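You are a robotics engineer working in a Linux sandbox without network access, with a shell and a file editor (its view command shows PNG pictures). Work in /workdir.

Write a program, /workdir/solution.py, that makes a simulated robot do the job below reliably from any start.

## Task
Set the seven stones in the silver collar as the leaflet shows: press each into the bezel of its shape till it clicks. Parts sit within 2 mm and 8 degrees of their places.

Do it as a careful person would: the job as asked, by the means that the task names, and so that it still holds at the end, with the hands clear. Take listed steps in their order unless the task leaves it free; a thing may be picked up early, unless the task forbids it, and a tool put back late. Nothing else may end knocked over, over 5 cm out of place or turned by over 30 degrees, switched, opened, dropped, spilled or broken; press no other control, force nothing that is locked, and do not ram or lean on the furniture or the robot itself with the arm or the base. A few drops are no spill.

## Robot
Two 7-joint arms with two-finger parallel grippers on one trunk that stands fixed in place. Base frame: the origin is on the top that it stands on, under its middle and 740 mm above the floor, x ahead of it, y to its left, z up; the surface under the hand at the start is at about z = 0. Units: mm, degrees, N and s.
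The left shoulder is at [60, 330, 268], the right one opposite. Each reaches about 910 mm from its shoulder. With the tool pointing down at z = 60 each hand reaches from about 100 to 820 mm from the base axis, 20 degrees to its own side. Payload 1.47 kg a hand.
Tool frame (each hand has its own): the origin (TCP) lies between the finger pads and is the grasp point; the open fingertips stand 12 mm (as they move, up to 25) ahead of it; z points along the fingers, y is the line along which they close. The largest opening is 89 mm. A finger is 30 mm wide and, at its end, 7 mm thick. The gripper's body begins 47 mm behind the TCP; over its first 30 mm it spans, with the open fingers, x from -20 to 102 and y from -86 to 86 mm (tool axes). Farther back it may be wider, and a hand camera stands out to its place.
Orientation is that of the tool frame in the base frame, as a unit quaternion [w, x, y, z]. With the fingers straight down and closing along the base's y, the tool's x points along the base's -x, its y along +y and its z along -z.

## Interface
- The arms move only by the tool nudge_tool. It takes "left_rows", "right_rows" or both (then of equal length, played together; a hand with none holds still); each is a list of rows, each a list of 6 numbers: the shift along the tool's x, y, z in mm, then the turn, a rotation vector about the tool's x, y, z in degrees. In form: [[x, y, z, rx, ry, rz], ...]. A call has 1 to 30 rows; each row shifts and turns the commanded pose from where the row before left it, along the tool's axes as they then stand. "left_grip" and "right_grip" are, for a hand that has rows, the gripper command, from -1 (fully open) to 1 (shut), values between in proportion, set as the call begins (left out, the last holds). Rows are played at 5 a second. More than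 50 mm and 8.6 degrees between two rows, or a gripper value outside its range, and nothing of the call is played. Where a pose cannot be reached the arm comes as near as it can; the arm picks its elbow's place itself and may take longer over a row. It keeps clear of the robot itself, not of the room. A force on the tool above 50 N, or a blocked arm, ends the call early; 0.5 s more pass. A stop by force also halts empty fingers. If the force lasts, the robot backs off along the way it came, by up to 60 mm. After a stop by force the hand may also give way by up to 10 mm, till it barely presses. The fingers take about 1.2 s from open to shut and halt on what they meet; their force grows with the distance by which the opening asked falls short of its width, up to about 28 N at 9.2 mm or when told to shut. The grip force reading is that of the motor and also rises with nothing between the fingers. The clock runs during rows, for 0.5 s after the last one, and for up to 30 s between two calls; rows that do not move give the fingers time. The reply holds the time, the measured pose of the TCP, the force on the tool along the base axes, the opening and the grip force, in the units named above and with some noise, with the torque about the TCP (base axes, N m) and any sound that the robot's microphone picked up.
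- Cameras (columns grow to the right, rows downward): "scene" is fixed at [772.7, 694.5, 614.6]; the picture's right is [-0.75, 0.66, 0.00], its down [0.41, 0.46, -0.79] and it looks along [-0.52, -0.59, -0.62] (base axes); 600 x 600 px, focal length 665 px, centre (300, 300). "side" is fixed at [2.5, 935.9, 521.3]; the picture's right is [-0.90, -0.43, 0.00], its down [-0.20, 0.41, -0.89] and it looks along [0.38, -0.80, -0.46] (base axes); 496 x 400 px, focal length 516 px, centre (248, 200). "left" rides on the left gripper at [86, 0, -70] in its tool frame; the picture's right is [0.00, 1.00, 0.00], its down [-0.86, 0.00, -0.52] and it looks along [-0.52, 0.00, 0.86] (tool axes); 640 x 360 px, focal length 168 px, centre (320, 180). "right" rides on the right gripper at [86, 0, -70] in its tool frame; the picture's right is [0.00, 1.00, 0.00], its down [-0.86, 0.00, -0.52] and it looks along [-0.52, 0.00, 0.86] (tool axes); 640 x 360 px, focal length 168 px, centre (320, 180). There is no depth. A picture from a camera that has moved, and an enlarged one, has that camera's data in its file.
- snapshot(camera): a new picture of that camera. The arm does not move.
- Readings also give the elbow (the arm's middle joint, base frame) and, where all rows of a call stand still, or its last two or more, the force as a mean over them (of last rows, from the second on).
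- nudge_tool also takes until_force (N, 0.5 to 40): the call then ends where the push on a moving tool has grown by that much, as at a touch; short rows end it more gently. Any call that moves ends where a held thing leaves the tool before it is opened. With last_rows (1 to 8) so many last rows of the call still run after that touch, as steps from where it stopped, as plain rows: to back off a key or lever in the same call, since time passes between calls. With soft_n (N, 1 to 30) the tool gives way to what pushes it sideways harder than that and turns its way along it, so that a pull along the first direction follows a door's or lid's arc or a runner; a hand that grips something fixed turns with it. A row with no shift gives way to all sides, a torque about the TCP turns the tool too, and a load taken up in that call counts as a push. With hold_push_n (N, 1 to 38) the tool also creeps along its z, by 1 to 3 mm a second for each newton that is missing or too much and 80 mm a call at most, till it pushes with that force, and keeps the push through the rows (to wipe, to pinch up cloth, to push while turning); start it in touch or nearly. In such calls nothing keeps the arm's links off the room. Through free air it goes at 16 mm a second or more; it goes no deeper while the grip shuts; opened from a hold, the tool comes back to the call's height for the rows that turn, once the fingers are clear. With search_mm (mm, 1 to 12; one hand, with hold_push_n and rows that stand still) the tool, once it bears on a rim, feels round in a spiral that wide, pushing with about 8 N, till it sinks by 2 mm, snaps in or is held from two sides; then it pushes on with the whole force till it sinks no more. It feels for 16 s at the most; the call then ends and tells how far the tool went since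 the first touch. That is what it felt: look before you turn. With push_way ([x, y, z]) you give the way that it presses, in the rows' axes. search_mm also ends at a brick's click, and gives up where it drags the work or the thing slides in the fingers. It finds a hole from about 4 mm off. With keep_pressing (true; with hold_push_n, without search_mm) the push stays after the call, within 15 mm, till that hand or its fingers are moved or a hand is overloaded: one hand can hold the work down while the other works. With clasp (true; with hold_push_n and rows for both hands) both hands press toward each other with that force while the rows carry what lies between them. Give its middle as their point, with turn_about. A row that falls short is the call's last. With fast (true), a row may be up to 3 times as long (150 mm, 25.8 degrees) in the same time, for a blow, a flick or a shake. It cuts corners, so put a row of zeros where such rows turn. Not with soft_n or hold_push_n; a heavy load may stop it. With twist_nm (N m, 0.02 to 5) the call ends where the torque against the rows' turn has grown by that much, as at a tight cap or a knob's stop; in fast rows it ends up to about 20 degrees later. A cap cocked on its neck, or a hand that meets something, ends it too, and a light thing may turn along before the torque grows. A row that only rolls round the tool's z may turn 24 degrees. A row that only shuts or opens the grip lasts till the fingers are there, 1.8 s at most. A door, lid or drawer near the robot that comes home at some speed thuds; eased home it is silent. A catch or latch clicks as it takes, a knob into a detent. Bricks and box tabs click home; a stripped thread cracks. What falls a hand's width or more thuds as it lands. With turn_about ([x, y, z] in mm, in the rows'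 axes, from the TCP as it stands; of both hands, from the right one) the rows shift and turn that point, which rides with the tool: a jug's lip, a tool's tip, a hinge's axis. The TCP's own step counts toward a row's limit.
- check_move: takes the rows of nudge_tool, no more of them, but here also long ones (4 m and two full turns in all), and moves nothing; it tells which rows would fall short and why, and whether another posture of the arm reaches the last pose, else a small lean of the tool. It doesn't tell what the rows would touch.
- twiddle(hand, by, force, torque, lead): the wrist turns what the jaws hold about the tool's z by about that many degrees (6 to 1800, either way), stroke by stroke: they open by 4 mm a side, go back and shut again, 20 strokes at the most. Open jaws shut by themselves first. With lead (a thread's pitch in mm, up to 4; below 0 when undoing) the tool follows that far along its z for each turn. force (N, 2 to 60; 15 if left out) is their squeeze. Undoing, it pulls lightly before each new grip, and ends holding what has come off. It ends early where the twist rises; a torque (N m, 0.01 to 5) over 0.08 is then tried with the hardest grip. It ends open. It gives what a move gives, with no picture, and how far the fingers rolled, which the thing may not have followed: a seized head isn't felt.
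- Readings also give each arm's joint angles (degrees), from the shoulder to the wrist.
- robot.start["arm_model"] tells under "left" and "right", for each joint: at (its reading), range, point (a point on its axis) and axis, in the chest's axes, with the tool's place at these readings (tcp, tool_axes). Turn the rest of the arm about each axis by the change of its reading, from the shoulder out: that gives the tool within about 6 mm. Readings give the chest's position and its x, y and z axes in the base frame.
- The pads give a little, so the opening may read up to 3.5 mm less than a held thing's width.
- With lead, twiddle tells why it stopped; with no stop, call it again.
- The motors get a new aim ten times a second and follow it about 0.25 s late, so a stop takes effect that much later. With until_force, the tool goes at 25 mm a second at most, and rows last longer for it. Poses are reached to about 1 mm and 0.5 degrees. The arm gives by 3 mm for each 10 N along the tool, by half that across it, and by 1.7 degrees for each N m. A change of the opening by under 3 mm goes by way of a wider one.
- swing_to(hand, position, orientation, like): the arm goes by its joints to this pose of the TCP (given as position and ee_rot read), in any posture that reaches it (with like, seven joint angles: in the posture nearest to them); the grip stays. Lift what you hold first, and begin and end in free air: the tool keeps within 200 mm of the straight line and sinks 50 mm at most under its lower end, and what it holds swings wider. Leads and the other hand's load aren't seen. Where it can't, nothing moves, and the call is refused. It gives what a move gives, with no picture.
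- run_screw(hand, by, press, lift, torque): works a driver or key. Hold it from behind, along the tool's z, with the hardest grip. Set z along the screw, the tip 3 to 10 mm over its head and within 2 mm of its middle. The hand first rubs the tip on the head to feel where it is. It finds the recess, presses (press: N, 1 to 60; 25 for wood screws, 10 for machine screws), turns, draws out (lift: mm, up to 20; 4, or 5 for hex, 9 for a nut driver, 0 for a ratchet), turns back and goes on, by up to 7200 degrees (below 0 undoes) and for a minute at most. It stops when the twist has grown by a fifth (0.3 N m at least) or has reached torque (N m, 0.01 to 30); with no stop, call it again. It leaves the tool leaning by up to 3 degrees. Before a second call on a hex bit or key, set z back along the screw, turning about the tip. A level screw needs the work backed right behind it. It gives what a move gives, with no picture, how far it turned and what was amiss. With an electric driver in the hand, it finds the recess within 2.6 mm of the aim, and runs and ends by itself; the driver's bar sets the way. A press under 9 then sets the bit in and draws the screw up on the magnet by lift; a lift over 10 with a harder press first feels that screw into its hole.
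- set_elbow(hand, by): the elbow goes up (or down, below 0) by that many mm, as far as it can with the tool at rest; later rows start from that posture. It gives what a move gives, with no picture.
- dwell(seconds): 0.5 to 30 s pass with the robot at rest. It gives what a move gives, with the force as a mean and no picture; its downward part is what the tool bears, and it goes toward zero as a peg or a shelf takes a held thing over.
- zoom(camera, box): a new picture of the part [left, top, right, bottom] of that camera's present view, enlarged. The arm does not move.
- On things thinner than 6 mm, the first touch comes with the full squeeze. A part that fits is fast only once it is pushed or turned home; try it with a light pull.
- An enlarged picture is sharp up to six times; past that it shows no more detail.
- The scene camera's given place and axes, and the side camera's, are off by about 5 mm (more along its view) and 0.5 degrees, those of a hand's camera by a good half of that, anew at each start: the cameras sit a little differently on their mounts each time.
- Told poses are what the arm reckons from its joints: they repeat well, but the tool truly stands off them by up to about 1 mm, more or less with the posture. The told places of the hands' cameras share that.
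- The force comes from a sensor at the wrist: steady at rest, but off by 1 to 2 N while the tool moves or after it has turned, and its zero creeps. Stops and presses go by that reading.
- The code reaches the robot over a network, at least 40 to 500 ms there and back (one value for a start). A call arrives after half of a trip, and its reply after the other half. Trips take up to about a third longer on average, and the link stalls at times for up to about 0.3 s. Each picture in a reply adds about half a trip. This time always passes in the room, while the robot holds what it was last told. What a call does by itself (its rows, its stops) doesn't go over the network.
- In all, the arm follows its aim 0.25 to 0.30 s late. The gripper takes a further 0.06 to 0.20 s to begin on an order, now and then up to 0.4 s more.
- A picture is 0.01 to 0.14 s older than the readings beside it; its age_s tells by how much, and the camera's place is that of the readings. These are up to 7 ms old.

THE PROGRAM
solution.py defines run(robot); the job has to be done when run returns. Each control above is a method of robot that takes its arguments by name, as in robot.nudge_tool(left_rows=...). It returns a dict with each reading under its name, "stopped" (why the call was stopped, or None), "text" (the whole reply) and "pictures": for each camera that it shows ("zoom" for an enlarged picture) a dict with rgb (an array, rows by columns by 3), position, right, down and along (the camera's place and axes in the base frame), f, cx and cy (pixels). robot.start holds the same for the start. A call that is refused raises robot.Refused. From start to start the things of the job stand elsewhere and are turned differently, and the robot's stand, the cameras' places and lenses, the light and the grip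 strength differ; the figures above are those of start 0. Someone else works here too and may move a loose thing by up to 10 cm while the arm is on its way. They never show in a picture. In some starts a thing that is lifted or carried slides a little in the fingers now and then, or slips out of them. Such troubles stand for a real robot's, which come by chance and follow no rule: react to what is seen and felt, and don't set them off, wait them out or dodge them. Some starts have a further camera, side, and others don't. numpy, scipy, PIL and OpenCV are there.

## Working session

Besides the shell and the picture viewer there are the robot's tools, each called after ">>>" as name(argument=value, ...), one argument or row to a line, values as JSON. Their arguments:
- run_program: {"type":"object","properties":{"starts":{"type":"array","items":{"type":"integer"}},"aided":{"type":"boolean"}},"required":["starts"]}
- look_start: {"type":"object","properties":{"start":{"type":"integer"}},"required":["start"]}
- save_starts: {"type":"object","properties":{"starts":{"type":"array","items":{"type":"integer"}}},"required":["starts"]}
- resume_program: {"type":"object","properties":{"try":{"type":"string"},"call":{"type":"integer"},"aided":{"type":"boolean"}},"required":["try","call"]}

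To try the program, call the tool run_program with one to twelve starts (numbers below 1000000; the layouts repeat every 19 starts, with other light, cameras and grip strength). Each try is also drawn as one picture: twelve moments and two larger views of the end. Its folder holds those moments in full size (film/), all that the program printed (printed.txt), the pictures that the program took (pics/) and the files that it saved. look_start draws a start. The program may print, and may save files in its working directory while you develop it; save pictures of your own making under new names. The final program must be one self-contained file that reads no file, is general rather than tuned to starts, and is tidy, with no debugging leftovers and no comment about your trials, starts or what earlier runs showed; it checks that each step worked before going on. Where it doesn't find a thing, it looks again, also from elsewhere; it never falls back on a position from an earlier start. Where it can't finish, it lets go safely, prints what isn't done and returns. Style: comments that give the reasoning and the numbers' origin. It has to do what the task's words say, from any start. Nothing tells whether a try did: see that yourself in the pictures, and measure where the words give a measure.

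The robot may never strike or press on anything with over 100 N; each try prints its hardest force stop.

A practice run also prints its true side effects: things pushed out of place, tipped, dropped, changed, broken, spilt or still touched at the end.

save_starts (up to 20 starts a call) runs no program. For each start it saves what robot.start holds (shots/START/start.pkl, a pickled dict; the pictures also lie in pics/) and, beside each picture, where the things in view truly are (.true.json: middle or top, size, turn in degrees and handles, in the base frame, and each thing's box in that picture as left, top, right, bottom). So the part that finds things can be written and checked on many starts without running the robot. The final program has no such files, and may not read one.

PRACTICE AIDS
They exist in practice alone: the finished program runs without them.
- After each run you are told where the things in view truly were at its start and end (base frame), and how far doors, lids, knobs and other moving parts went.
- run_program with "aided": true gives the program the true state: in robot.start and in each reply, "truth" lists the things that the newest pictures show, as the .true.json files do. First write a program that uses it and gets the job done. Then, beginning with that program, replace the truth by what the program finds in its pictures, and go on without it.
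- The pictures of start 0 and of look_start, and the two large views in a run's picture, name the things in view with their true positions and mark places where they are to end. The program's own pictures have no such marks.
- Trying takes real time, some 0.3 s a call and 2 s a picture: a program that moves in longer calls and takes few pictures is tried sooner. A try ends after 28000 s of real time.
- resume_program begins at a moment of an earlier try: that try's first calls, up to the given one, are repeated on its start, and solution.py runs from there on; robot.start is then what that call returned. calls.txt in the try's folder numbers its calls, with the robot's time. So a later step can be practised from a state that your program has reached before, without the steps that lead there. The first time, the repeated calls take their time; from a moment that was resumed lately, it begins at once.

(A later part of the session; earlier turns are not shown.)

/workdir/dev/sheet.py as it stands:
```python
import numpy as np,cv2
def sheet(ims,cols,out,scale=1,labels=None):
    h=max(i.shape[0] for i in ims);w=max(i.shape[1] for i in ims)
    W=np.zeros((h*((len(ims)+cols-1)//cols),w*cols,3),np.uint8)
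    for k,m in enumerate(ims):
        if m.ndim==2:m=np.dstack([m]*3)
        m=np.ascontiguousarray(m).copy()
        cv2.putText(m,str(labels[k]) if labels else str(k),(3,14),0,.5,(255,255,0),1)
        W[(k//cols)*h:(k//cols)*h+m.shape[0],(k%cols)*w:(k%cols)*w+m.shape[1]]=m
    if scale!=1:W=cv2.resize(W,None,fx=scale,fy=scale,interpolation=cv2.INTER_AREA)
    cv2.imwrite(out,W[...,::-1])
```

```bash
cd /workdir && cat src/5_job.py
```

```text
# ---------------------------------------------------------------- the job

class Job:
    def __init__(self, robot):
        self.arms = [Arm(robot, "left"), Arm(robot, "right")]
        self.arm = self.arms[0]     # one works at a time, the other rests
        self.site = None

    def fly(self, pose):
        if self.site is None or not self.arm.go(pose, self.site):
            self.arm.soar(pose)

    def use(self, arm):
        if arm is not self.arm:
            self.fly(self.arm.rest)
            self.arm = arm

    # Finding things

    def outlooks(self):
        """Pictures of the table from aloft: one from each hand, then more and more from other places."""
        views = []
        for terms in ((280, 0, 90), (380, -40, 0), (280, 55, 0), (500, -10, -60)):
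            for arm in sorted(self.arms, key=lambda arm: arm is not self.arm):
                self.use(arm)
                self.fly(arm.aloft(*terms))
                views.append(arm.look(lattice([0, 850], [0, 1.6 * arm.shoulder[1]], [0])))
            yield views

    def set_up(self):
        for views in self.outlooks():
            collar = find_board(views)
            leaflet = None if collar is None else find_leaflet(views, collar)
            if leaflet is not None:
                self.site = Site(collar, leaflet, [arm.shoulder for arm in self.arms])
                if all(self.calibrate(arm) for arm in self.arms[::-1]):
                    self.site.note_stones(views)
                    return
        raise Setback("the collar and its leaflet were not found")

    def collar_views(self, rolls):
        arm, site = self.arm, self.site
        middle = place(site.collar, [35, 0, 0])[:2]
        for roll in np.array(rolls) * np.sign(arm.shoulder[1]):
            yaw = bearing(middle - arm.shoulder) + roll
            if arm.go(level(*middle - 40 * heading(yaw), 115, yaw) @ DOWN, site):
                yield arm.look(place(site.collar, at_height(PLATE[PLATE[:, 0] < 95], 0)))

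    def calibrate(self, arm):
        """Seen from all round, the bezels give both the collar's pose and the camera's true place."""
        self.use(arm)
        site = self.site
        views = list(self.collar_views([110, 35, -35, -110]))
        if len(views) < 2:
            return False

        def to_cameras(x):
            collar = site.collar @ level(x[0], x[1], 0, x[2])
            return [inv(frame(x[3:6], x[6:9])) @ view.from_base @ frame(slack[:3]) @ collar @ frame(turn=slack[3:])
                    for view, slack in zip(views, x[9:].reshape(-1, 6))]

        spread = [10, 10, 5, 4, 4, 4, .2, .2, .2] + [.1, .1, .1, .02, .02, .02] * len(views)
        walls = [seat.wall for seat in SEATS]
        x, share = fit_edges(views, walls, to_cameras, spread, (9, 7, 5, 3, 1.5, .8, .8), gold_edge)
        if share < .5:
            return False
        site.collar = site.board = site.collar @ level(x[0], x[1], 0, x[2])
        arm.mount = arm.mount @ frame(x[3:6], x[6:9])
        site.redraw()
        return True

    def choose(self, kind):
        """The most promising loose stone of a kind. If none is known, search from aloft, then on the board."""
        site = self.site
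        searches = self.outlooks()
        while not any(stone.kind == kind for stone in site.stones):
            views = next(searches, None)
            if views is None:
                site.stones.append(Stone(kind, place(site.board, [*BOARD.mean(0), 6])))
            else:
                site.note_stones(views[-2:])
        return min((stone for stone in site.stones if stone.kind == kind),
                   key=lambda stone: (stone.tries // 2, -stone.weight))

    def viewpoints(self, middle):
        """Poses over a stone that have it in view, each with the camera's side and a cost."""
        arm = self.arm
        outward = bearing(middle[:2] - arm.shoulder)
        for back, roll in product((15, -25, 60, 110), range(-120, 121, 20)):
            way = heading(outward + roll)
            out = middle[:2] + back * way - arm.shoulder
            pose = arm.from_terms([norm(out), bearing(out), max(middle[2], 12) + 62 + .4 * abs(back),
                                   wrap(outward + roll - bearing(out)), 0, arm.easy_lean(norm(out))])
            u, v = arm.lens.pixels(place(inv(pose @ arm.camera), middle)) - arm.lens.centre
            if abs(u) < 200 and -140 < v < 0 or abs(u) < 30 and 0 <= v < 90:   # above or between the fingers
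                foot, eye = middle + np.r_[10 * way, -3], (pose @ arm.camera)[:3, 3]
                sight = foot + np.outer(np.arange(4, 50, 2), (eye - foot) / norm(eye - foot))
                yield pose, roll, abs(back - 15) + 200 * (self.site.headroom(sight) < 0)

    def hover(self, stone, before=None):
        """Go to a viewpoint, about 80 degrees round from the one before. Returns the camera's side."""
        arm, site = self.arm, self.site
        now = arm.to_terms(arm.aim)[3]

        def cost(option):
            _, roll, own = option
            if before is None:      # each new try begins from another side
                return own + .2 * abs(roll - now) + .5 * abs(abs(roll) - (40 + 40 * stone.tries) % 120)
            return own + 2 * abs(abs(roll - before) - 80) + .2 * abs(roll)

        site.redraw(without=stone)
        for pose, roll, _ in sorted(self.viewpoints(stone.middle), key=cost):
            if ((before is None or abs(roll - before) >= 40)
                    and arm.can_hold(pose, site, hand_points(OPEN), 8) and arm.go(pose, site)):
                return roll
        raise Setback(f"the {arm.side} hand gets no view of the {stone.kind} stone")

    def study(self, stone):
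        """See what lies around the stone by now, then measure it from two sides."""
        arm, site = self.arm, self.site
        around = lattice([-20, 20], [-20, 20], [0])
        roll = self.hover(stone)
        site.note_stones([arm.look(stone.middle + 6 * around)], stone.middle)
        if stone not in site.stones:
            raise Setback(f"the {stone.kind} stone is not where it was expected")
        views = [arm.look(stone.middle + around)]
        self.hover(stone, roll)
        views.append(arm.look(stone.middle + around))
        site.note_mats(views, stone)
        site.redraw(without=stone)
        pose = measure_stone(views, stone.kind, stone.middle, site)
        if pose is None:
            raise Setback(f"the {stone.kind} stone's outline is unclear")
        stone.middle = place(pose, BODY[stone.kind]).mean(0)
        return pose

    # Handling a stone

    def pick(self, stone, grasp):
        arm, site = self.arm, self.site
        arm.nudge(STILL, grasp.opening)
        arm.must_go(grasp.backed_off(APPROACH), site, grasp.opening)
        pose = recheck_stone(arm.look([stone.middle]), stone.kind, grasp.tool @ grasp.hold)
        if pose is None:
            raise Setback(f"the {stone.kind} stone no longer lies as it was measured")
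        if arm.feel_to(grasp.tool_for(pose)) > 1:
            raise Setback(f"the fingers met something beside the {stone.kind} stone")
        arm.settle(.5)
        arm.nudge(STILL, 0)
        hold = inv(arm.pose) @ pose
        hold[1, 3] = grasp.hold[1, 3]       # the fingers centre it
        arm.grasp = replace(grasp, tool=arm.aim, hold=hold)
        site.stones.remove(stone)
        arm.travel(arm.line(arm.grasp.lifted(), 12))

    def line_up(self, seat):
        """The tool's pose for this seat. Stone and bezel are measured in the same
        picture, so that the arm's and the camera's errors cancel."""
        arm, site, grasp = self.arm, self.site, self.arm.grasp
        arm.must_go(sighting_pose(grasp.tool_for(site.collar @ seat.pose)), site)
        view = arm.look(np.vstack([place(site.collar @ seat.pose, at_height(32 * NORMALS, 0)),
                                   place(arm.pose @ grasp.hold, 1.4 * BODY[seat.kind])]))
        held = recheck_stone(view, seat.kind, arm.pose @ grasp.hold)
        if held is None or abs(arm.opening - grasp.width) > 1.5:
            raise Setback(f"the {seat.kind} stone sits badly in the fingers")
        grasp.hold = inv(arm.pose) @ held
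        stones = [(seat.kind, held)] + [(other.kind, site.collar @ other.pose) for other in site.filled]
        view.hidden |= view.cover([place(pose, BODY[kind]) for kind, pose in stones])
        collar = recheck_collar(view, site.collar, seat)
        if collar is None:
            raise Setback("the bezels are not where they were")
        site.collar = collar
        return grasp.tool_for(collar @ seat.pose)

    def insert(self, seat):
        arm = self.arm
        for _ in range(3):
            goal = self.line_up(seat)
            arm.travel(arm.line(raised(goal, 20)) + [raised(goal, height) for height in (18, 12, RIM + 3)])
            arm.settle(.4)
            arm.sounds.clear()
            arm.press(12, search_mm=3)
            entered = arm.pose[2, 3] - goal[2, 3] < RIM - 1
            if entered and not arm.clicked:
                arm.press(18)
            if entered or arm.clicked:
                stone = self.release()      # open first: a slight pull would pop it out again
                if not arm.clicked:
                    raise Setback(f"the {seat.kind} stone has not clicked")
                self.note_set(stone, seat)
                return
            arm.rise(goal[2, 3] + 20)
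        raise Setback(f"the {seat.kind} stone stays on its bezel's rim")

    def press_home(self, stone, seat):
        """Press a stone that already lies in its bezel's mouth with the shut fingertips."""
        arm, site = self.arm, self.site
        over = site.collar @ seat.pose
        home = level(*over[:2, 3], FLOOR + TOP + tip_length(0), bearing(over[:2, 3] - arm.shoulder)) @ DOWN
        arm.nudge(STILL, 0)
        arm.must_go(raised(home, 20), site, 0)
        arm.travel(arm.line(raised(home, 6)))
        arm.sounds.clear()
        arm.press(15)
        sunk = arm.pose[2, 3] - home[2, 3] < .8     # unclicked, a stone stands 2 higher
        arm.rise()
        if not (arm.clicked or sunk):
            raise Setback(f"the {seat.kind} stone does not go home")
        self.note_set(stone, seat)

    def note_set(self, stone, seat):
        self.site.stones.remove(stone)
        self.site.filled.append(seat)
        self.site.redraw()

    def release(self):
        """Let go and rise. Returns the stone, listed where it should lie now."""
        arm, site, grasp = self.arm, self.site, self.arm.grasp
        middle = place(arm.pose @ grasp.hold, BODY[grasp.kind]).mean(0)
        middle[2] = site.heights[site.cells(middle)] + TOP / 2
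        site.stones.append(Stone(grasp.kind, middle))
        arm.let_go()
        arm.rise()
        return site.stones[-1]

    def lay_down(self, goal):
        self.arm.must_go(raised(goal, 20), self.site)
        self.arm.feel_to(raised(goal, -.5))
        self.release()

    def recover(self):
        """After a setback, get the hand empty and clear: a stone goes on the disc, or else straight down."""
        arm, site = self.arm, self.site
        with suppress(Setback):
            if arm.holding:
                arm.rise()
                goal = spot_on_disc(replace(arm.grasp, tool=arm.aim), arm.joints, arm, site, on_side=True)
                if goal is not None:
                    self.lay_down(goal)
        with suppress(Setback):
            if arm.holding:
                arm.feel_to(raised(arm.aim, -site.headroom(place(arm.aim, arm.grasp.points()))))
        with suppress(Setback):
            if arm.grasp:
                self.release()
            arm.rise()

    # The whole

    def advance(self, kind):
        """Take one stone a step further: into its bezel, or else onto the disc."""
        site = self.site
        stone = self.choose(kind)
        # The nearer arm goes first (on the board, the one that is out); after two tries the other one.
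        lead = 400 * site.on_board(stone.middle, 0)
        arms = sorted(self.arms, key=lambda arm: norm(stone.middle[:2] - arm.shoulder) - lead * (arm is self.arm))
        try:
            self.use(arms[stone.tries % 3 == 2])
            pose = self.study(stone)
        finally:
            stone.tries += 1
        for seat in site.free_seats(kind):
            off = inv(site.collar @ seat.pose) @ pose
            if (norm(off[:2, 3]) < 1.8 and tilt_of(off) < 12 and abs(wrap(bearing(off[:, 0]), SYMMETRY[kind])) < 8
                    and stone.tries == 1):
                self.press_home(stone, seat)
                return
        if plan := plan_setting(kind, pose, self.arm, site):
            self.pick(stone, plan[0])
            self.insert(plan[1])
        elif plan := plan_laying(kind, pose, self.arm, site):
            self.pick(stone, plan[0])
            self.lay_down(plan[1] @ plan[0].hold @ inv(self.arm.grasp.hold))
        else:
            raise Setback(f"the {self.arm.side} hand finds no grip on the {kind} stone")

    def inspect(self):
        """Look at the finished collar; a seat counts as empty again if its stone shows from no side."""
        doubtful = list(self.site.filled)
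        for view in self.collar_views([0, 60, -60]):
            doubtful = [seat for seat in doubtful
                        if not view.stone_mask(seat.kind)[view.cover([place(self.site.collar, seat.stone)])].mean() > .5]
            if not doubtful:
                return True
        self.site.filled = [seat for seat in self.site.filled if seat not in doubtful]
        return False

    def set_stones(self):
        rounds = [0] * len(SEATS)
        while len(self.site.filled) < len(SEATS) or not self.inspect():
            kind = next(seat.kind for seat in SEATS if seat not in self.site.filled)
            rounds[len(self.site.filled)] += 1
            if max(rounds) > 20:
                raise Setback(f"a {kind} stone could not be set")
            try:
                self.advance(kind)
            except Setback as setback:
                print(f"Trying again: {setback}.")
                self.recover()


def run(robot):
    job = Job(robot)
    try:
        job.set_up()
        job.set_stones()
        print("All seven stones are set.")
    except Setback as setback:
        unset = [seat.kind for seat in SEATS if job.site is None or seat not in job.site.filled]
        print(f"Not done: {setback}. Not set: {', '.join(unset) or 'none'}.")
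        job.recover()
    with suppress(Setback):
        job.fly(job.arm.rest)
```

```bash
cd /workdir && ls runs && dev/lg 7 0 | head -120
```

```text
002_start0
003_start0
004_start0
005_start0
006_start0
007_start0
007_start2
007_start6
008_start6
[7 22s] leaflet err [3.51 2.76 0. ] 0.0
[19 43s] gold [-2.63 -4.19 0.56 0.27 1.37 6.58 0.13 -0.42 -0.26] 0.84
[19 43s] calib True right [301.62 170.55 24. ] 0.56 [ 0.27 1.37 6.58 0.13 -0.42 -0.26]
[34 71s] gold [-0.12 -0.57 -0.59 -1.21 4.23 2.71 0.02 0.09 0.06] 0.82
[34 71s] calib True left [301.51 169.98 24. ] -0.03 [-1.21 4.23 2.71 0.02 0.09 0.06]
[44 90s] STONE teardrop [ 462.28 -114.3 11.3 ] yaw -119.6 tilt 0.0 | err [1.28 0.7 0.3 ] dyaw 1.4 truetilt 0 cpu 0.3
[45 90s] PLAN set right ('hold [ -0. 0. -29.22 0. 0. -165. ] w 26.9 open 36.9 tooltilt 0', 0, 'roll', 18) cpu 0.0
[49 96s] RECHECK ((-0.9), ([-0.16, 0.07, -0. ]), 'teardrop [ 462.29 -114.5 11.3 ] yaw -120.5 tilt 0.0 | err [1.29 0.5 0.3 ] dyaw 0.5 truetilt 0') 0.67
[58 113s] RECHECK ((0.5), ([-2.07, 0.85, -0.01]), 'teardrop [323.49 163.25 51.88] yaw 0.6 tilt 0.6 | err [ 1.49 0.25 -0.12] dyaw 1.6 truetilt 0') 0.86
[58 113s] gold [0.33 0.67 0.73] 0.82
[58 113s] gold [0.32 0.67 0.74] 0.83
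[58 113s] goal [298.87 170.53 53.49]
[65 126s] SET teardrop 0
[75 144s] STONE oval [455.5 465.64 6.3 ] yaw 103.3 tilt 0.0 | err [ 1.5 -0.36 0.3 ] dyaw 0.3 truetilt 0 cpu 0.2
[76 144s] PLAN set left ('hold [ -0. 0. -29.39 0. 0. 0. ] w 19.9 open 29.9 tooltilt 0', 1, 'roll', 84) cpu 0.0
[80 150s] RECHECK ((-0.6), ([-0. , -0.11, -0. ]), 'oval [455.4 465.62 6.3 ] yaw 102.7 tilt 0.0 | err [ 1.4 -0.38 0.3 ] dyaw -0.3 truetilt 0') 1.0
[89 167s] RECHECK ((2.8), ([-0.91, 0.61, -0.01]), 'oval [284.88 210.8 50.3 ] yaw 3.6 tilt 0.0 | err [-0.12 -1.2 -0.7 ] dyaw 2.6 truetilt 1') 0.86
[89 167s] gold [-1.19 -0.67 -0.51] 0.98
[89 167s] gold [-1.19 -0.67 -0.51] 0.98
[89 167s] goal [310. 211.49 52.7 ]
[104 193s] STONE oval [312.81 213.21 31.37] yaw -2.4 tilt 4.5 | err [ 0.81 -0.79 1.37] dyaw 0.6 truetilt 0 cpu 0.2
[105 193s] PLAN set left ('hold [ -5. 0. -29.39 0. 0. 0. ] w 19.9 open 29.9 tooltilt 4', 1, 'roll', 22) cpu 0.0
[109 200s] RECHECK ((-0.2), ([0.25, 0.04, 0.02]), 'oval [313.06 213.15 31.37] yaw -2.5 tilt 4.5 | err [ 1.06 -0.85 1.37] dyaw 0.5 truetilt 0') 0.91
[118 214s] STONE oval [312.9 213.06 30.3 ] yaw -3.5 tilt 0.0 | err [ 0.9 -0.94 0.3 ] dyaw -0.5 truetilt 0 cpu 0.2
[119 214s] PLAN set left ('hold [ -0. 0. -30.49 0. 0. 0. ] w 19.9 open 29.9 tooltilt 0', 1, 'roll', 21) cpu 0.0
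[123 220s] RECHECK ((0.1), ([ 0.01, 0.03, -0. ]), 'oval [312.91 213.03 30.3 ] yaw -3.4 tilt 0.0 | err [ 0.91 -0.97 0.3 ] dyaw -0.4 truetilt 0') 0.95
[129 229s] RECHECK ((3.8), ([-1.97, 0.52, -0.01]), 'oval [283.22 210.91 51.62] yaw 3.6 tilt 0.6 | err [ 0.22 -1.09 -0.38] dyaw 2.6 truetilt 0') 0.94
[129 229s] gold [ 3.34 2.52 -1.82] 0.96
[129 229s] gold [ 3.34 2.53 -1.82] 0.97
[129 229s] goal [314.25 213.78 54.49]
[135 246s] SET oval 1
[144 260s] STONE oval [ 370.16 -164.43 10.06] yaw 16.9 tilt 20.1 | err [1.16 0.57 0.06] dyaw -3.1 truetilt 19 cpu 0.2
[145 260s] PLAN set right ('hold [-10. 0. -29.39 0. 0. 0. ] w 19.9 open 29.9 tooltilt 20', 2, 'roll', -8) cpu 0.0
[149 267s] RECHECK ((0.3), ([-0.16, 0.58, -0.2 ]), 'oval [ 370.18 -165.06 10.06] yaw 17.2 tilt 20.1 | err [ 1.18 -0.06 0.06] dyaw -2.8 truetilt 19') 0.98
[158 283s] RECHECK ((-2.3), ([-2.35, 0.79, -0.01]), 'oval [284.39 131.74 50.98] yaw -3.8 tilt 0.5 | err [ 0.39 -0.26 -0.02] dyaw -0.8 truetilt 2') 0.98
[158 283s] gold [-2.32 1. -0.5 ] 0.93
[158 283s] gold [-2.32 1. -0.5 ] 0.93
[158 283s] goal [320.25 133.72 53.42]
[165 298s] SET oval 2
[174 312s] STONE square [169.5 431.93 9.67] yaw 47.6 tilt 16.3 | err [ 0.5 -0.07 0.67] dyaw 1.6 truetilt 15 cpu 0.2
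[174 312s] PLAN set left None cpu 0.0
[175 312s] PLAN lay left ('hold [ 13.54 0. -26.89 0. -40. -0. ] w 21.0 open 31.0 tooltilt 26', ([150.42, 44.02, 33.51, 0.34, -7.06, 24.99]), ([373.31, -25.97, 56.5 , -4.07, 2.84, 39.9 ])) cp
[179 320s] RECHECK ((-0.4), ([ 0.09, 0.09, -0.03]), 'square [169.63 431.93 9.67] yaw 47.2 tilt 16.3 | err [ 0.63 -0.07 0.67] dyaw 1.2 truetilt 15') 0.92
[197 351s] STONE square [387.87 169.05 33.5 ] yaw 58.8 tilt 0.0 | err [0.87 0.05 0.5 ] dyaw -0.2 truetilt 0 cpu 0.2
[198 351s] PLAN set left ('hold [ 0. 0. -29.38 0. -0. 90. ] w 21.0 open 31.0 tooltilt 0', 4, 'roll', -5) cpu 0.0
[202 357s] RECHECK ((-0.3), ([-0.07, -0.16, 0. ]), 'square [387.9 169.22 33.5 ] yaw 58.5 tilt 0.0 | err [0.9 0.22 0.5 ] dyaw -0.5 truetilt 0') 0.91
[211 371s] RECHECK ((1.7), ([-1.17, 0.74, -0.01]), 'square [316.94 123.63 51.33] yaw 45.0 tilt 0.8 | err [-0.06 -0.37 -0.67] dyaw 1.0 truetilt 0') 0.55
[211 371s] gold [ 0.74 -1.11 -0.27] 0.96
[211 371s] gold [ 0.74 -1.13 -0.26] 0.98
[211 371s] goal [336.94 105.39 52.89]
[226 404s] STONE square [334.77 106.92 30.3 ] yaw 42.6 tilt 0.0 | err [-0.23 -0.08 0.3 ] dyaw 0.6 truetilt 0 cpu 0.2
[227 404s] PLAN set left ('hold [ 0. 0. -30.48 0. -0. 90. ] w 21.0 open 31.0 tooltilt 0', 4, 'roll', -8) cpu 0.0
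[231 411s] RECHECK ((-2.7), ([ 0.01, -0.06, -0. ]), 'square [334.82 106.95 30.3 ] yaw 39.9 tilt 0.0 | err [-0.18 -0.05 0.3 ] dyaw -2.1 truetilt 0') 0.59
[240 425s] STONE square [223.13 43.87 6.3 ] yaw 57.6 tilt 0.0 | err [ 0.13 -0.13 0.3 ] dyaw -0.4 truetilt 0 cpu 0.2
[241 425s] PLAN set left ('hold [ 0. 0. -29.38 0. -0. 90. ] w 21.0 open 31.0 tooltilt 0', 3, 'roll', -62) cpu 0.0
[245 433s] RECHECK ((-0.2), ([-0.39, -0.19, -0. ]), 'square [223.5 44.1 6.3] yaw -32.6 tilt 0.0 | err [0.5 0.1 0.3] dyaw -0.6 truetilt 0') 0.95
[254 445s] STONE square [335.24 106.94 30.3 ] yaw 40.7 tilt 0.0 | err [ 0.24 -0.06 0.3 ] dyaw -1.3 truetilt 0 cpu 0.2
[255 445s] PLAN set left ('hold [ 0. 0. -30.48 0. -0. 90. ] w 21.0 open 31.0 tooltilt 0', 4, 'roll', -10) cpu 0.0
[259 451s] RECHECK ((0.5), ([-0.11, 0.11, -0. ]), 'square [335.08 106.95 30.3 ] yaw 41.2 tilt 0.0 | err [ 0.08 -0.05 0.3 ] dyaw -0.8 truetilt 0') 0.66
[266 461s] RECHECK ((-0.5), ([-1.39, 0.66, -0.01]), 'square [318.95 123.88 51.33] yaw 42.2 tilt 0.0 | err [-0.05 -0.12 -0.67] dyaw -0.8 truetilt 0') 0.57
[266 461s] gold [ 0.14 1.98 -0.7 ] 1.0
[266 461s] gold [ 0.13 1.98 -0.64] 0.99
[266 461s] goal [336.3 106.35 54.19]
[270 470s] SET square 4
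[277 479s] STONE square [223.6 43.71 6.97] yaw 56.8 tilt 3.6 | err [ 0.6 -0.29 0.97] dyaw -1.2 truetilt 0 cpu 0.2
[278 479s] PLAN set left ('hold [ 0. 0. -29.38 0. -0. 90. ] w 21.0 open 31.0 tooltilt 4', 3, 'roll', 27) cpu 0.0
[282 485s] RECHECK ((0.7), ([-0.36, 0.31, -0.03]), 'square [223.13 43.64 6.97] yaw 57.4 tilt 3.6 | err [ 0.13 -0.36 0.97] dyaw -0.6 truetilt 0') 0.84
[289 498s] RECHECK ((-0.3), ([-1.22, 0.55, -0. ]), 'square [324.75 259.91 51.48] yaw 41.9 tilt 0.0 | err [-0.25 -0.09 0.48] dyaw -0.1 truetilt 4') 0.97
[289 498s] gold [-0.08 0.06 0.32] 0.84
[289 498s] gold [-0.07 0.06 0.33] 0.85
[289 498s] goal [343.31 239.97 53.05]
[296 510s] SET square 3
[303 518s] STONE round [186.65 150.38 6.3 ] yaw -10.8 tilt 0.0 | err [ 0.65 -0.62 0.3 ] dyaw 0.0 truetilt 0 cpu 0.2
[303 518s] PLAN set left None cpu 0.1
[304 518s] PLAN lay left ('hold [ 0.96 0. -28.12 -3.93 -9.48 44.88] w 18.0 open 28.0 tooltilt 10', ([223.73, -54.79, 27.86, -0.98, 0.17, 10. ]), ([370.35, -25.93, 55.06, -4.1 , 0.71, 9.97]))
[308 526s] RECHECK ((4.0), ([-0.24, 0.28, 0.04]), 'round [186.29 150.42 6.3 ] yaw -6.7 tilt 0.0 | err [ 0.29 -0.58 0.3 ] dyaw 0.0 truetilt 0') 1.0
[326 551s] STONE round [209.02 197.52 6.3 ] yaw 13.5 tilt 0.0 | err [ 0.02 -0.48 0.3 ] dyaw 0.0 truetilt 0 cpu 0.2
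[326 551s] PLAN set left None cpu 0.1
[327 551s] PLAN lay left ('hold [ 0.96 0. -28.12 -5.24 -9.07 59.84] w 18.0 open 28.0 tooltilt 10', ([203.37, -41.69, 27.86, -4.8 , 0.84, 9.96]), ([370.35, -25.93, 55.06, -4.1 , 0.71, 9.97]))
[331 559s] RECHECK ((16.8), ([-0.04, -0.02, 0.01]), 'round [209.01 197.56 6.3 ] yaw 30.3 tilt 0.0 | err [ 0.01 -0.44 0.3 ] dyaw 0.0 truetilt 0') 1.0
[349 587s] STONE round [389.38 170.07 33.5 ] yaw 5.2 tilt 0.0 | err [0.38 0.07 0.5 ] dyaw 0.0 truetilt 0 cpu 0.2
[350 587s] PLAN set left ('hold [ 0. 0. -29.4 0. -0. 30. ] w 18.0 open 28.0 tooltilt 0', 6, 'roll', 1) cpu 0.1
[354 593s] RECHECK ((-0.9), ([-0.14, 0.06, -0. ]), 'round [389.24 170.07 33.5 ] yaw 4.3 tilt 0.0 | err [0.24 0.07 0.5 ] dyaw 0.0 truetilt 0') 1.0
[360 603s] RECHECK ((-0.5), ([-1.17, 0.42, -0. ]), 'round [345.83 109.8 51.99] yaw -3.2 tilt 0.0 | err [-0.17 -0.2 -0.01] dyaw 0.0 truetilt 0') 0.97
[360 603s] gold [-0.47 -0.66 -0.07] 0.92
[360 603s] gold [-0.49 -0.65 -0.04] 0.92
[360 603s] goal [367.16 95.4 53.6 ]
[367 615s] SET round 6
[374 623s] STONE round [143.34 188.43 6.3 ] yaw -5.1 tilt 0.0 | err [ 0.34 -0.57 0.3 ] dyaw 0.0 truetilt 0 cpu 0.2
[374 623s] PLAN set left None cpu 0.1
[375 623s] PLAN lay left ('hold [ 11.88 0. -26.67 -10.47 -18.13 59.37] w 18.0 open 28.0 tooltilt 20', ([162.25, -59.39, 29.12, -5.69, 1.98, 19.9 ]), ([364.38, -25.87, 56.32, -4.17, 1.45, 19.
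[379 631s] RECHECK ((-4.2), ([ 0.03, -0.07, -0.01]), 'round [143.42 188.43 6.3 ] yaw -9.3 tilt 0.0 | err [ 0.42 -0.57 0.3 ] dyaw 0.0 truetilt 0') 1.0
[395 657s] STONE round [390.31 170.06 33.5 ] yaw -17.0 tilt 0.0 | err [0.31 0.06 0.5 ] dyaw 0.0 truetilt 0 cpu 0.2
[396 657s] PLAN set left ('hold [ 0. 0. -29.4 0. 0. -0. ] w 18.0 open 28.0 tooltilt 0', 5, 'roll', -6) cpu 0.0
[400 663s] RECHECK ((-0.3), ([-0.31, 0.11, -0. ]), 'round [389.99 170.13 33.5 ] yaw -32.4 tilt 0.0 | err [-0.01 0.13 0.5 ] dyaw 0.0 truetilt 0') 1.0
[409 677s] RECHECK ((1.0), ([-1.49, 0.41, -0.01]), 'round [347.79 248.04 51.89] yaw -1.6 tilt 1.0 | err [-0.21 -0.96 -0.11] dyaw 0.0 truetilt 1') 0.79
[409 677s] gold [ 0.98 -0.02 0.08] 0.95
[409 677s] gold [ 0.99 -0.02 0.08] 0.95
[409 677s] goal [376.98 247.95 53.79]
[413 686s] SET round 5
[416 688s] inspect True
[418 694s] end real 865 cpu 18
```

```bash
cd /workdir && cat dev/exp.py | head -80; cat dev/lib.py; cat dev/rc.py
```

```text
def run(robot):
    job = Job(robot)
    L, R = job.arms
    R.soar(R.rest)
    L.soar(L.aloft(280, 0, 0))
    L.travel(L.stretch([L.to_terms(L.aim), np.array([200, 0, 90, 0, 0, 25])]))
    for op in (OPEN, 60, 40, 26):
        L.nudge(STILL, op)
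        for roll, lean in ((0, 35), (30, 35), (60, 45), (90, 45), (140, 45)):
            lo, hi = 70, 150
            for _ in range(5):
                r = (lo + hi) / 2
                t = L.from_terms([r, 0, 6, roll, 0, lean]) @ frame((0, 0, -25))
                if L.confirms([L.from_terms([200, 0, 90, roll, 0, lean]), t]): hi = r
                else: lo = r
            log('EXP open', op, 'roll', roll, 'lean', lean, 'tip r', hi)
    L.travel(L.stretch([L.to_terms(L.aim), np.array([300, 0, 90, 0, 0, 0]), np.array([330, -60, 120, -100, 0, 0]), np.array([480, -60, 120, -100, 0, 0])]))
    for by in (100, 100):
        L.reply = robot.set_elbow(hand='left', by=by); log('EXP elbow', L.reply['left_elbow'], L.reply['text'][:200])
    L.travel(L.stretch([L.to_terms(L.aim), np.array([330, -60, 120, -100, 0, 0]), np.array([330, 10, 120, 100, 0, 0])]))
    L.reply = robot.set_elbow(hand='left', by=by); log('EXP elbow', L.reply['left_elbow'], L.reply['text'][:200])
    for terms in ([330, -20, 90, 0, 0, 0], [430, -50, 90, 40, 0, 0], [280, -10, 90, -40, 0, 0]):
        L.travel(L.stretch([L.to_terms(L.aim), np.array(terms)]))
        for i in range(3):
            log('EXP still', L.pose[:3, 3] - L.aim[:3, 3]); L.nudge(STILL * 8)
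        for i in range(3):
            L.travel([raised(L.aim, -2 * k) for k in (1, 2, 3)]); log('EXP down', L.pose[:3, 3] - L.aim[:3, 3])
        for amp in (1.5, 1.5):
            a = L.aim
            L.travel([frame(np.array(d) * amp * s) @ a for d, s in zip([(1, 1, 1), (-1, -1, -1), (1, -1, -1), (-1, 1, 1), (1, 1, -1), (-1, -1, 1), (0, 0, 0)], (1, .85, .7, .55, .4, .25, 0))])
            log('EXP wiggle', L.pose[:3, 3] - L.aim[:3, 3])
import pickle,sys,glob,numpy as np,cv2
sys.path.insert(0,'/workdir/dev')
from sheet import sheet
exec(''.join(open(f).read() for f in sorted(glob.glob('/workdir/src/[1-9]_*.py'))))
np.set_printoptions(precision=2,suppress=True,linewidth=200)
def load(run,start='*'):
    d=glob.glob(f'/workdir/runs/{int(run):03d}_start{start}')[0]
    rec,data=pickle.load(open(d+'/rec.pkl','rb'))
    return rec,data
def pic(rec,n,c='zoom'):
    p=dict(rec[n][2]['pictures'][c]);p['rgb']=cv2.imdecode(p['rgb'],1);return p
class Fake:
    def __init__(s,start): s.start=pickle.load(open(f'/workdir/shots/{start}/start.pkl','rb'))

def tool(r,h):
    w,x,y,z=r[h+'_ee_rot'];return frame(r[h+'_position'],Rotation.from_quat([x,y,z,w]).as_rotvec(degrees=True))
def views_of(rec,d):
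    out=[]
    for n,args,hid in d['views']:
        p=pic(rec,n);v=View(p,*args);v.rgb=p['rgb'];v.n=n;v.hidden=np.unpackbits(hid).reshape(360,640)>0;out.append(v)
    return out
def draw(v,bodies,im=None,c=(255,255,255)):
    im=v.rgb.copy() if im is None else im
    for b in bodies: cv2.polylines(im,[cv2.convexHull((v.project(b)*16).round().astype(np.int32))],True,c,1,cv2.LINE_AA,4)
    return im
from lib import *
# rc.py run start [first last]: recheck pictures with fitted outlines
rec,data=load(sys.argv[1],sys.argv[2]);sel=[int(a) for a in sys.argv[3:]]
ims=[];lab=[]
for d in data:
    if d['views'][-1][0] in sel:
        for v in views_of(rec,d):
            im=v.rgb.copy();im[v.hidden]=im[v.hidden]*.7+[0,0,50]
            if 'pose' in d: draw(v,[place(d['pose'],BODY[d['kind']])],im,(0,255,0))
            if d['result'] is not None: draw(v,[place(d['result'],BODY[d['kind']])],im)
            c=v.project(d['pose'][:3,3]+[0,0,5] if 'pose' in d else d['near']);h=int(26*v.scale_at(d['pose'][:3,3] if 'pose' in d else d['near']))
            ims.append(cv2.resize(cv2.getRectSubPix(im,(2*h,2*h),tuple(map(float,c))),(360,360),interpolation=cv2.INTER_CUBIC));lab.append(v.n)
sheet(ims,min(4,len(ims)),'/workdir/dev/a.png',1,lab)
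```

```bash
cd /workdir && dev/lg 7 0 49 65; echo; dev/lg 7 0 80 98; echo; dev/lg 7 0 211 220; echo; dev/lg 7 0 243 248
```

```text
[49 96s] RECHECK ((-0.9), ([-0.16, 0.07, -0. ]), teardrop [ 462.29 -114.5 11.3 ] yaw -120.5 tilt 0.0 | err [1.29 0.5 0.3 ] dyaw 0.5 truetilt 0) 0.67
[50 100s] . r 12 {until_force: 5} [459.6, -118.6, 37.5] F [0.0, -0.1, -0.1] w 36.7 q [-36, 35, 64, 129, -48, 44, 17] 
[51 102s] . r 2 [459.4, -119.1, 35.3] F [0.0, 0.2, -0.1] w 36.7 q [-35, 36, 63, 129, -48, 44, 17] 
[52 103s] . r 2 [458.9, -118.9, 34.2] F [-0.2, -0.1, -0.1] w 36.7 q [-35, 36, 63, 129, -48, 44, 17] 
[53 104s] . r 2 [460.8, -118.8, 34.4] F [0.1, 0.0, -0.1] w 36.7 q [-35, 36, 63, 129, -48, 44, 17] 
[54 106s] . r 1 {right: 1.0} [460.8, -118.8, 34.5] F [0.1, 0.1, 0.2] w 26.6 q [-35, 36, 63, 129, -48, 44, 17] 
[55 108s] . r 5 [460.9, -118.9, 74.6] F [-0.2, 0.0, -0.4] w 26.6 q [-41, 33, 71, 129, -43, 49, 14] 
[57 113s] . r 17 [325.7, 163.1, 75.2] F [0.1, -1.5, 1.4] w 26.6 q [6, 59, 73, 102, -61, 69, -68] 
[58 113s] RECHECK ((0.5), ([-2.07, 0.85, -0.01]), teardrop [323.49 163.25 51.88] yaw 0.6 tilt 0.6 | err [ 1.49 0.25 -0.12] dyaw 1.6 truetilt 0) 0.86
[58 113s] gold [0.33 0.67 0.73] 0.82
[58 113s] gold [0.32 0.67 0.74] 0.83
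[58 113s] goal [298.87 170.53 53.49]
[59 116s] . r 6 [299.9, 170.0, 60.2] F [0.3, -0.9, 2.0] w 26.6 q [8, 59, 72, 103, -62, 67, -64] 
[60 117s] . r 2 [299.0, 171.0, 60.3] F [0.3, -1.0, 1.5] w 26.6 q [9, 59, 72, 103, -62, 67, -65] 
[61 118s] . r 2 [300.0, 170.2, 59.9] F [0.4, -1.1, 1.6] w 26.6 q [8, 59, 71, 103, -62, 67, -64] 
[62 120s] . r 2 [299.1, 171.2, 59.8] F [0.6, -1.3, 1.5] w 26.6 q [9, 59, 71, 103, -62, 67, -64] 
[63 122s] . r 8 {hold_push_n: 12, search_mm: 3} [298.7, 170.8, 53.3] F [0.6, -2.2, 2.8] w 26.6 q [9, 59, 70, 103, -62, 67, -64] { it sank and bears again, went: [-0.5, 0.4, -0.8], heard: snap}
[64 124s] . r 1 {right: 0.29} [298.7, 170.8, 53.3] F [0.4, -1.3, 1.8] w 31.7 q [9, 59, 70, 103, -62, 67, -64] 
[65 126s] . r 3 [298.4, 170.9, 80.4] F [0.5, -1.2, 1.9] w 31.7 q [8, 57, 73, 103, -59, 69, -65] 
[65 126s] SET teardrop 0

[80 150s] RECHECK ((-0.6), ([-0. , -0.11, -0. ]), oval [455.4 465.62 6.3 ] yaw 102.7 tilt 0.0 | err [ 1.4 -0.38 0.3 ] dyaw -0.3 truetilt 0) 1.0
[81 154s] . l 12 {until_force: 5} [456.2, 465.5, 29.8] F [0.3, -0.1, -0.3] w 29.5 q [-15, 12, -4, 140, 1, 28, 83] 
[82 156s] . l 2 [455.8, 465.8, 29.9] F [-0.1, -0.1, -0.2] w 29.5 q [-15, 12, -4, 140, 2, 28, 82] 
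[83 157s] . l 2 [455.5, 465.7, 29.9] F [0.0, 0.3, 0.0] w 29.5 q [-15, 12, -4, 140, 1, 28, 83] 
[84 158s] . l 2 [455.1, 465.7, 28.6] F [0.1, 0.1, -0.2] w 29.5 q [-15, 12, -4, 140, 1, 28, 83] 
[85 160s] . l 1 {left: 1.0} [455.2, 465.7, 28.7] F [0.1, 0.0, -0.1] w 20.2 q [-15, 12, -4, 140, 1, 28, 83] 
[86 162s] . l 5 [454.9, 465.6, 74.1] F [-0.3, -0.2, -0.2] w 20.2 q [-15, 5, -4, 139, 0, 36, 83] 
[88 167s] . l 16 [284.9, 211.4, 73.5] F [0.3, -0.1, -0.7] w 20.2 q [20, -27, 10, 171, 8, 36, 23] 
[89 167s] RECHECK ((2.8), ([-0.91, 0.61, -0.01]), oval [284.88 210.8 50.3 ] yaw 3.6 tilt 0.0 | err [-0.12 -1.2 -0.7 ] dyaw 2.6 truetilt 1) 0.86
[89 167s] gold [-1.19 -0.67 -0.51] 0.98
[89 167s] gold [-1.19 -0.67 -0.51] 0.98
[89 167s] goal [310. 211.49 52.7 ]
[90 170s] . l 6 [310.1, 211.3, 58.0] F [0.3, 0.3, -0.2] w 20.2 q [17, -18, 10, 168, 5, 30, 20] 
[91 171s] . l 2 [310.4, 211.4, 59.3] F [0.2, -0.1, -0.5] w 20.2 q [18, -18, 9, 167, 6, 30, 19] 
[92 173s] . l 2 [309.4, 211.9, 58.9] F [0.3, -0.2, -0.3] w 20.2 q [18, -18, 9, 168, 6, 30, 18] 
[93 174s] . l 2 [310.2, 211.3, 59.1] F [0.2, 0.0, -0.5] w 20.2 q [18, -18, 9, 167, 6, 30, 19] 
[94 180s] . l 8 {hold_push_n: 12, search_mm: 3} [310.8, 213.7, 53.5] F [-0.1, 0.0, 0.8] w 20.2 q [17, -16, 9, 168, 5, 29, 18] { it sank and bears again, went: [0.4, 2.6, -0.2]}
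[95 182s] . l 8 {hold_push_n: 18} [312.6, 213.0, 53.4] F [-5.2, 0.2, 18.0] w 20.2 q [17, -16, 9, 167, 5, 29, 18] 
[96 184s] . l 1 {left: 0.43} [312.2, 213.2, 53.4] F [0.1, 0.0, -0.4] w 25.6 q [17, -16, 9, 167, 5, 29, 18] 
[97 186s] . l 3 [311.2, 213.8, 73.3] F [0.0, 0.1, -0.4] w 25.6 q [17, -21, 9, 167, 6, 34, 18] 
[97 186s] SETBACK in advance the oval stone has not clicked

[211 371s] RECHECK ((1.7), ([-1.17, 0.74, -0.01]), square [316.94 123.63 51.33] yaw 45.0 tilt 0.8 | err [-0.06 -0.37 -0.67] dyaw 1.0 truetilt 0) 0.55
[211 371s] gold [ 0.74 -1.11 -0.27] 0.96
[211 371s] gold [ 0.74 -1.13 -0.26] 0.98
[211 371s] goal [336.94 105.39 52.89]
[212 374s] . l 6 [336.6, 105.1, 59.1] F [-0.4, -0.1, -0.2] w 20.9 q [27, -2, 12, 152, 1, 30, -10] 
[213 375s] . l 2 [336.5, 105.1, 59.0] F [-0.1, 0.1, -0.1] w 20.9 q [27, -2, 12, 152, 1, 30, -10] 
[214 377s] . l 2 [337.2, 106.0, 58.8] F [-0.3, 0.0, 0.1] w 20.9 q [27, -2, 12, 152, 1, 30, -10] 
[215 378s] . l 2 [337.9, 105.1, 60.1] F [-0.3, 0.1, -0.1] w 20.9 q [27, -2, 12, 152, 1, 30, -10] 
[216 390s] . l 8 {hold_push_n: 12, search_mm: 3} [334.5, 107.4, 53.5] F [-0.3, -0.7, 1.5] w 20.9 q [27, -2, 12, 152, 2, 30, -10] { it sank and bears again, went: [-3.4, 3.1, -3.3]}
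[217 393s] . l 8 {hold_push_n: 18} [334.9, 106.9, 53.3] F [-5.0, 2.7, 15.3] w 20.9 q [27, -2, 12, 152, 1, 29, -10] 
[218 395s] . l 1 {left: 0.42} [334.6, 107.2, 53.3] F [-0.4, 0.4, 0.0] w 25.9 q [27, -2, 12, 152, 1, 29, -10] 
[219 397s] . l 3 [334.3, 107.8, 73.7] F [-0.2, 0.1, -0.1] w 25.9 q [27, -5, 12, 152, 2, 34, -11] 
[219 397s] SETBACK in advance the square stone has not clicked

[244 433s] . l 14 {left: 0.3} [223.0, 44.5, 69.9] F [0.0, 0.1, 0.2] w 30.2 q [43, -10, 18, 157, 6, 32, -66] 
[245 433s] RECHECK ((-0.2), ([-0.39, -0.19, -0. ]), square [223.5 44.1 6.3] yaw -32.6 tilt 0.0 | err [0.5 0.1 0.3] dyaw -0.6 truetilt 0) 0.95
[246 436s] . l 12 {until_force: 5} [223.0, 44.5, 42.9] F [-0.4, 0.0, 0.6] w 30.2 q [42, -4, 18, 158, 3, 26, -64] {stopped: "stopped in row 10 (left hand): the force on the tool changed by as much as was asked; the commanded pose now lies on the rows line, as f
[246 436s] SETBACK in advance the fingers met something beside the square stone
[247 438s] . l 3 [223.2, 44.8, 79.8] F [0.2, -0.3, 0.1] w 30.2 q [43, -12, 18, 157, 6, 35, -67] 
```

```bash
cd /workdir && grep EXP runs/008_start6/log.txt | sed 's/  */ /g' | cut -c1-200
```

```text
[10 18s] EXP open 88.9 roll 0 lean 35 tip r 72.5
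[15 18s] EXP open 88.9 roll 30 lean 35 tip r 97.5
[20 18s] EXP open 88.9 roll 60 lean 45 tip r 110.0
[25 18s] EXP open 88.9 roll 90 lean 45 tip r 112.5
[30 18s] EXP open 88.9 roll 140 lean 45 tip r 100.0
[36 21s] EXP open 60 roll 0 lean 35 tip r 77.5
[41 21s] EXP open 60 roll 30 lean 35 tip r 100.0
[46 21s] EXP open 60 roll 60 lean 45 tip r 110.0
[51 21s] EXP open 60 roll 90 lean 45 tip r 107.5
[56 21s] EXP open 60 roll 140 lean 45 tip r 102.5
[62 24s] EXP open 40 roll 0 lean 35 tip r 80.0
[67 24s] EXP open 40 roll 30 lean 35 tip r 97.5
[72 24s] EXP open 40 roll 60 lean 45 tip r 102.5
[77 24s] EXP open 40 roll 90 lean 45 tip r 102.5
[82 24s] EXP open 40 roll 140 lean 45 tip r 97.5
[88 27s] EXP open 26 roll 0 lean 35 tip r 82.5
[93 27s] EXP open 26 roll 30 lean 35 tip r 92.5
[98 27s] EXP open 26 roll 60 lean 45 tip r 95.0
[103 27s] EXP open 26 roll 90 lean 45 tip r 97.5
[108 27s] EXP open 26 roll 140 lean 45 tip r 92.5
[110 36s] EXP elbow [117.2, 243.9, 547.0] time: 36.2
[111 37s] EXP elbow [117.2, 243.9, 547.0] time: 37.1
[114 47s] EXP elbow [25.9, 314.9, 562.9] time: 47.1
[115 51s] EXP still [ 0.33 -0.96 -0.9 ]
[116 54s] EXP still [ 0.33 -0.86 -0.9 ]
[117 56s] EXP still [ 0.33 -0.86 -0.9 ]
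[119 59s] EXP down [ 0.33 -0.96 -1. ]
[120 61s] EXP down [ 0.33 -0.76 -0.9 ]
[121 62s] EXP down [-0.17 -0.16 -0.6 ]
[122 64s] EXP wiggle [ 0.03 -0.36 -0.7 ]
[123 66s] EXP wiggle [-0.17 0.04 -0.5 ]
[124 68s] EXP still [-0.47 -0.32 -0.5 ]
[125 71s] EXP still [-0.47 -0.32 -0.5 ]
[126 73s] EXP still [-0.47 -0.32 -0.5 ]
[128 76s] EXP down [-0.37 -0.42 -0.6 ]
[129 78s] EXP down [-0.07 -0.82 -0.4 ]
[130 79s] EXP down [-0.67 -0.42 -0.3 ]
[131 81s] EXP wiggle [-1.07 -0.42 -0.2 ]
[132 84s] EXP wiggle [-1.07 -0.62 -0.4 ]
[133 86s] EXP still [-0.31 -0.8 -0.7 ]
[134 88s] EXP still [ 0.09 -1. -0.5 ]
[135 90s] EXP still [ 0.09 -1. -0.5 ]
[137 94s] EXP down [-0.01 -0.7 -0.4 ]
[138 95s] EXP down [ 0.29 -0.6 -0.7 ]
[139 97s] EXP down [ 0.49 -0.9 -0.6 ]
[140 99s] EXP wiggle [-0.21 -0.9 -0.6 ]
[141 101s] EXP wiggle [-0.51 -0.5 -0.5 ]
```

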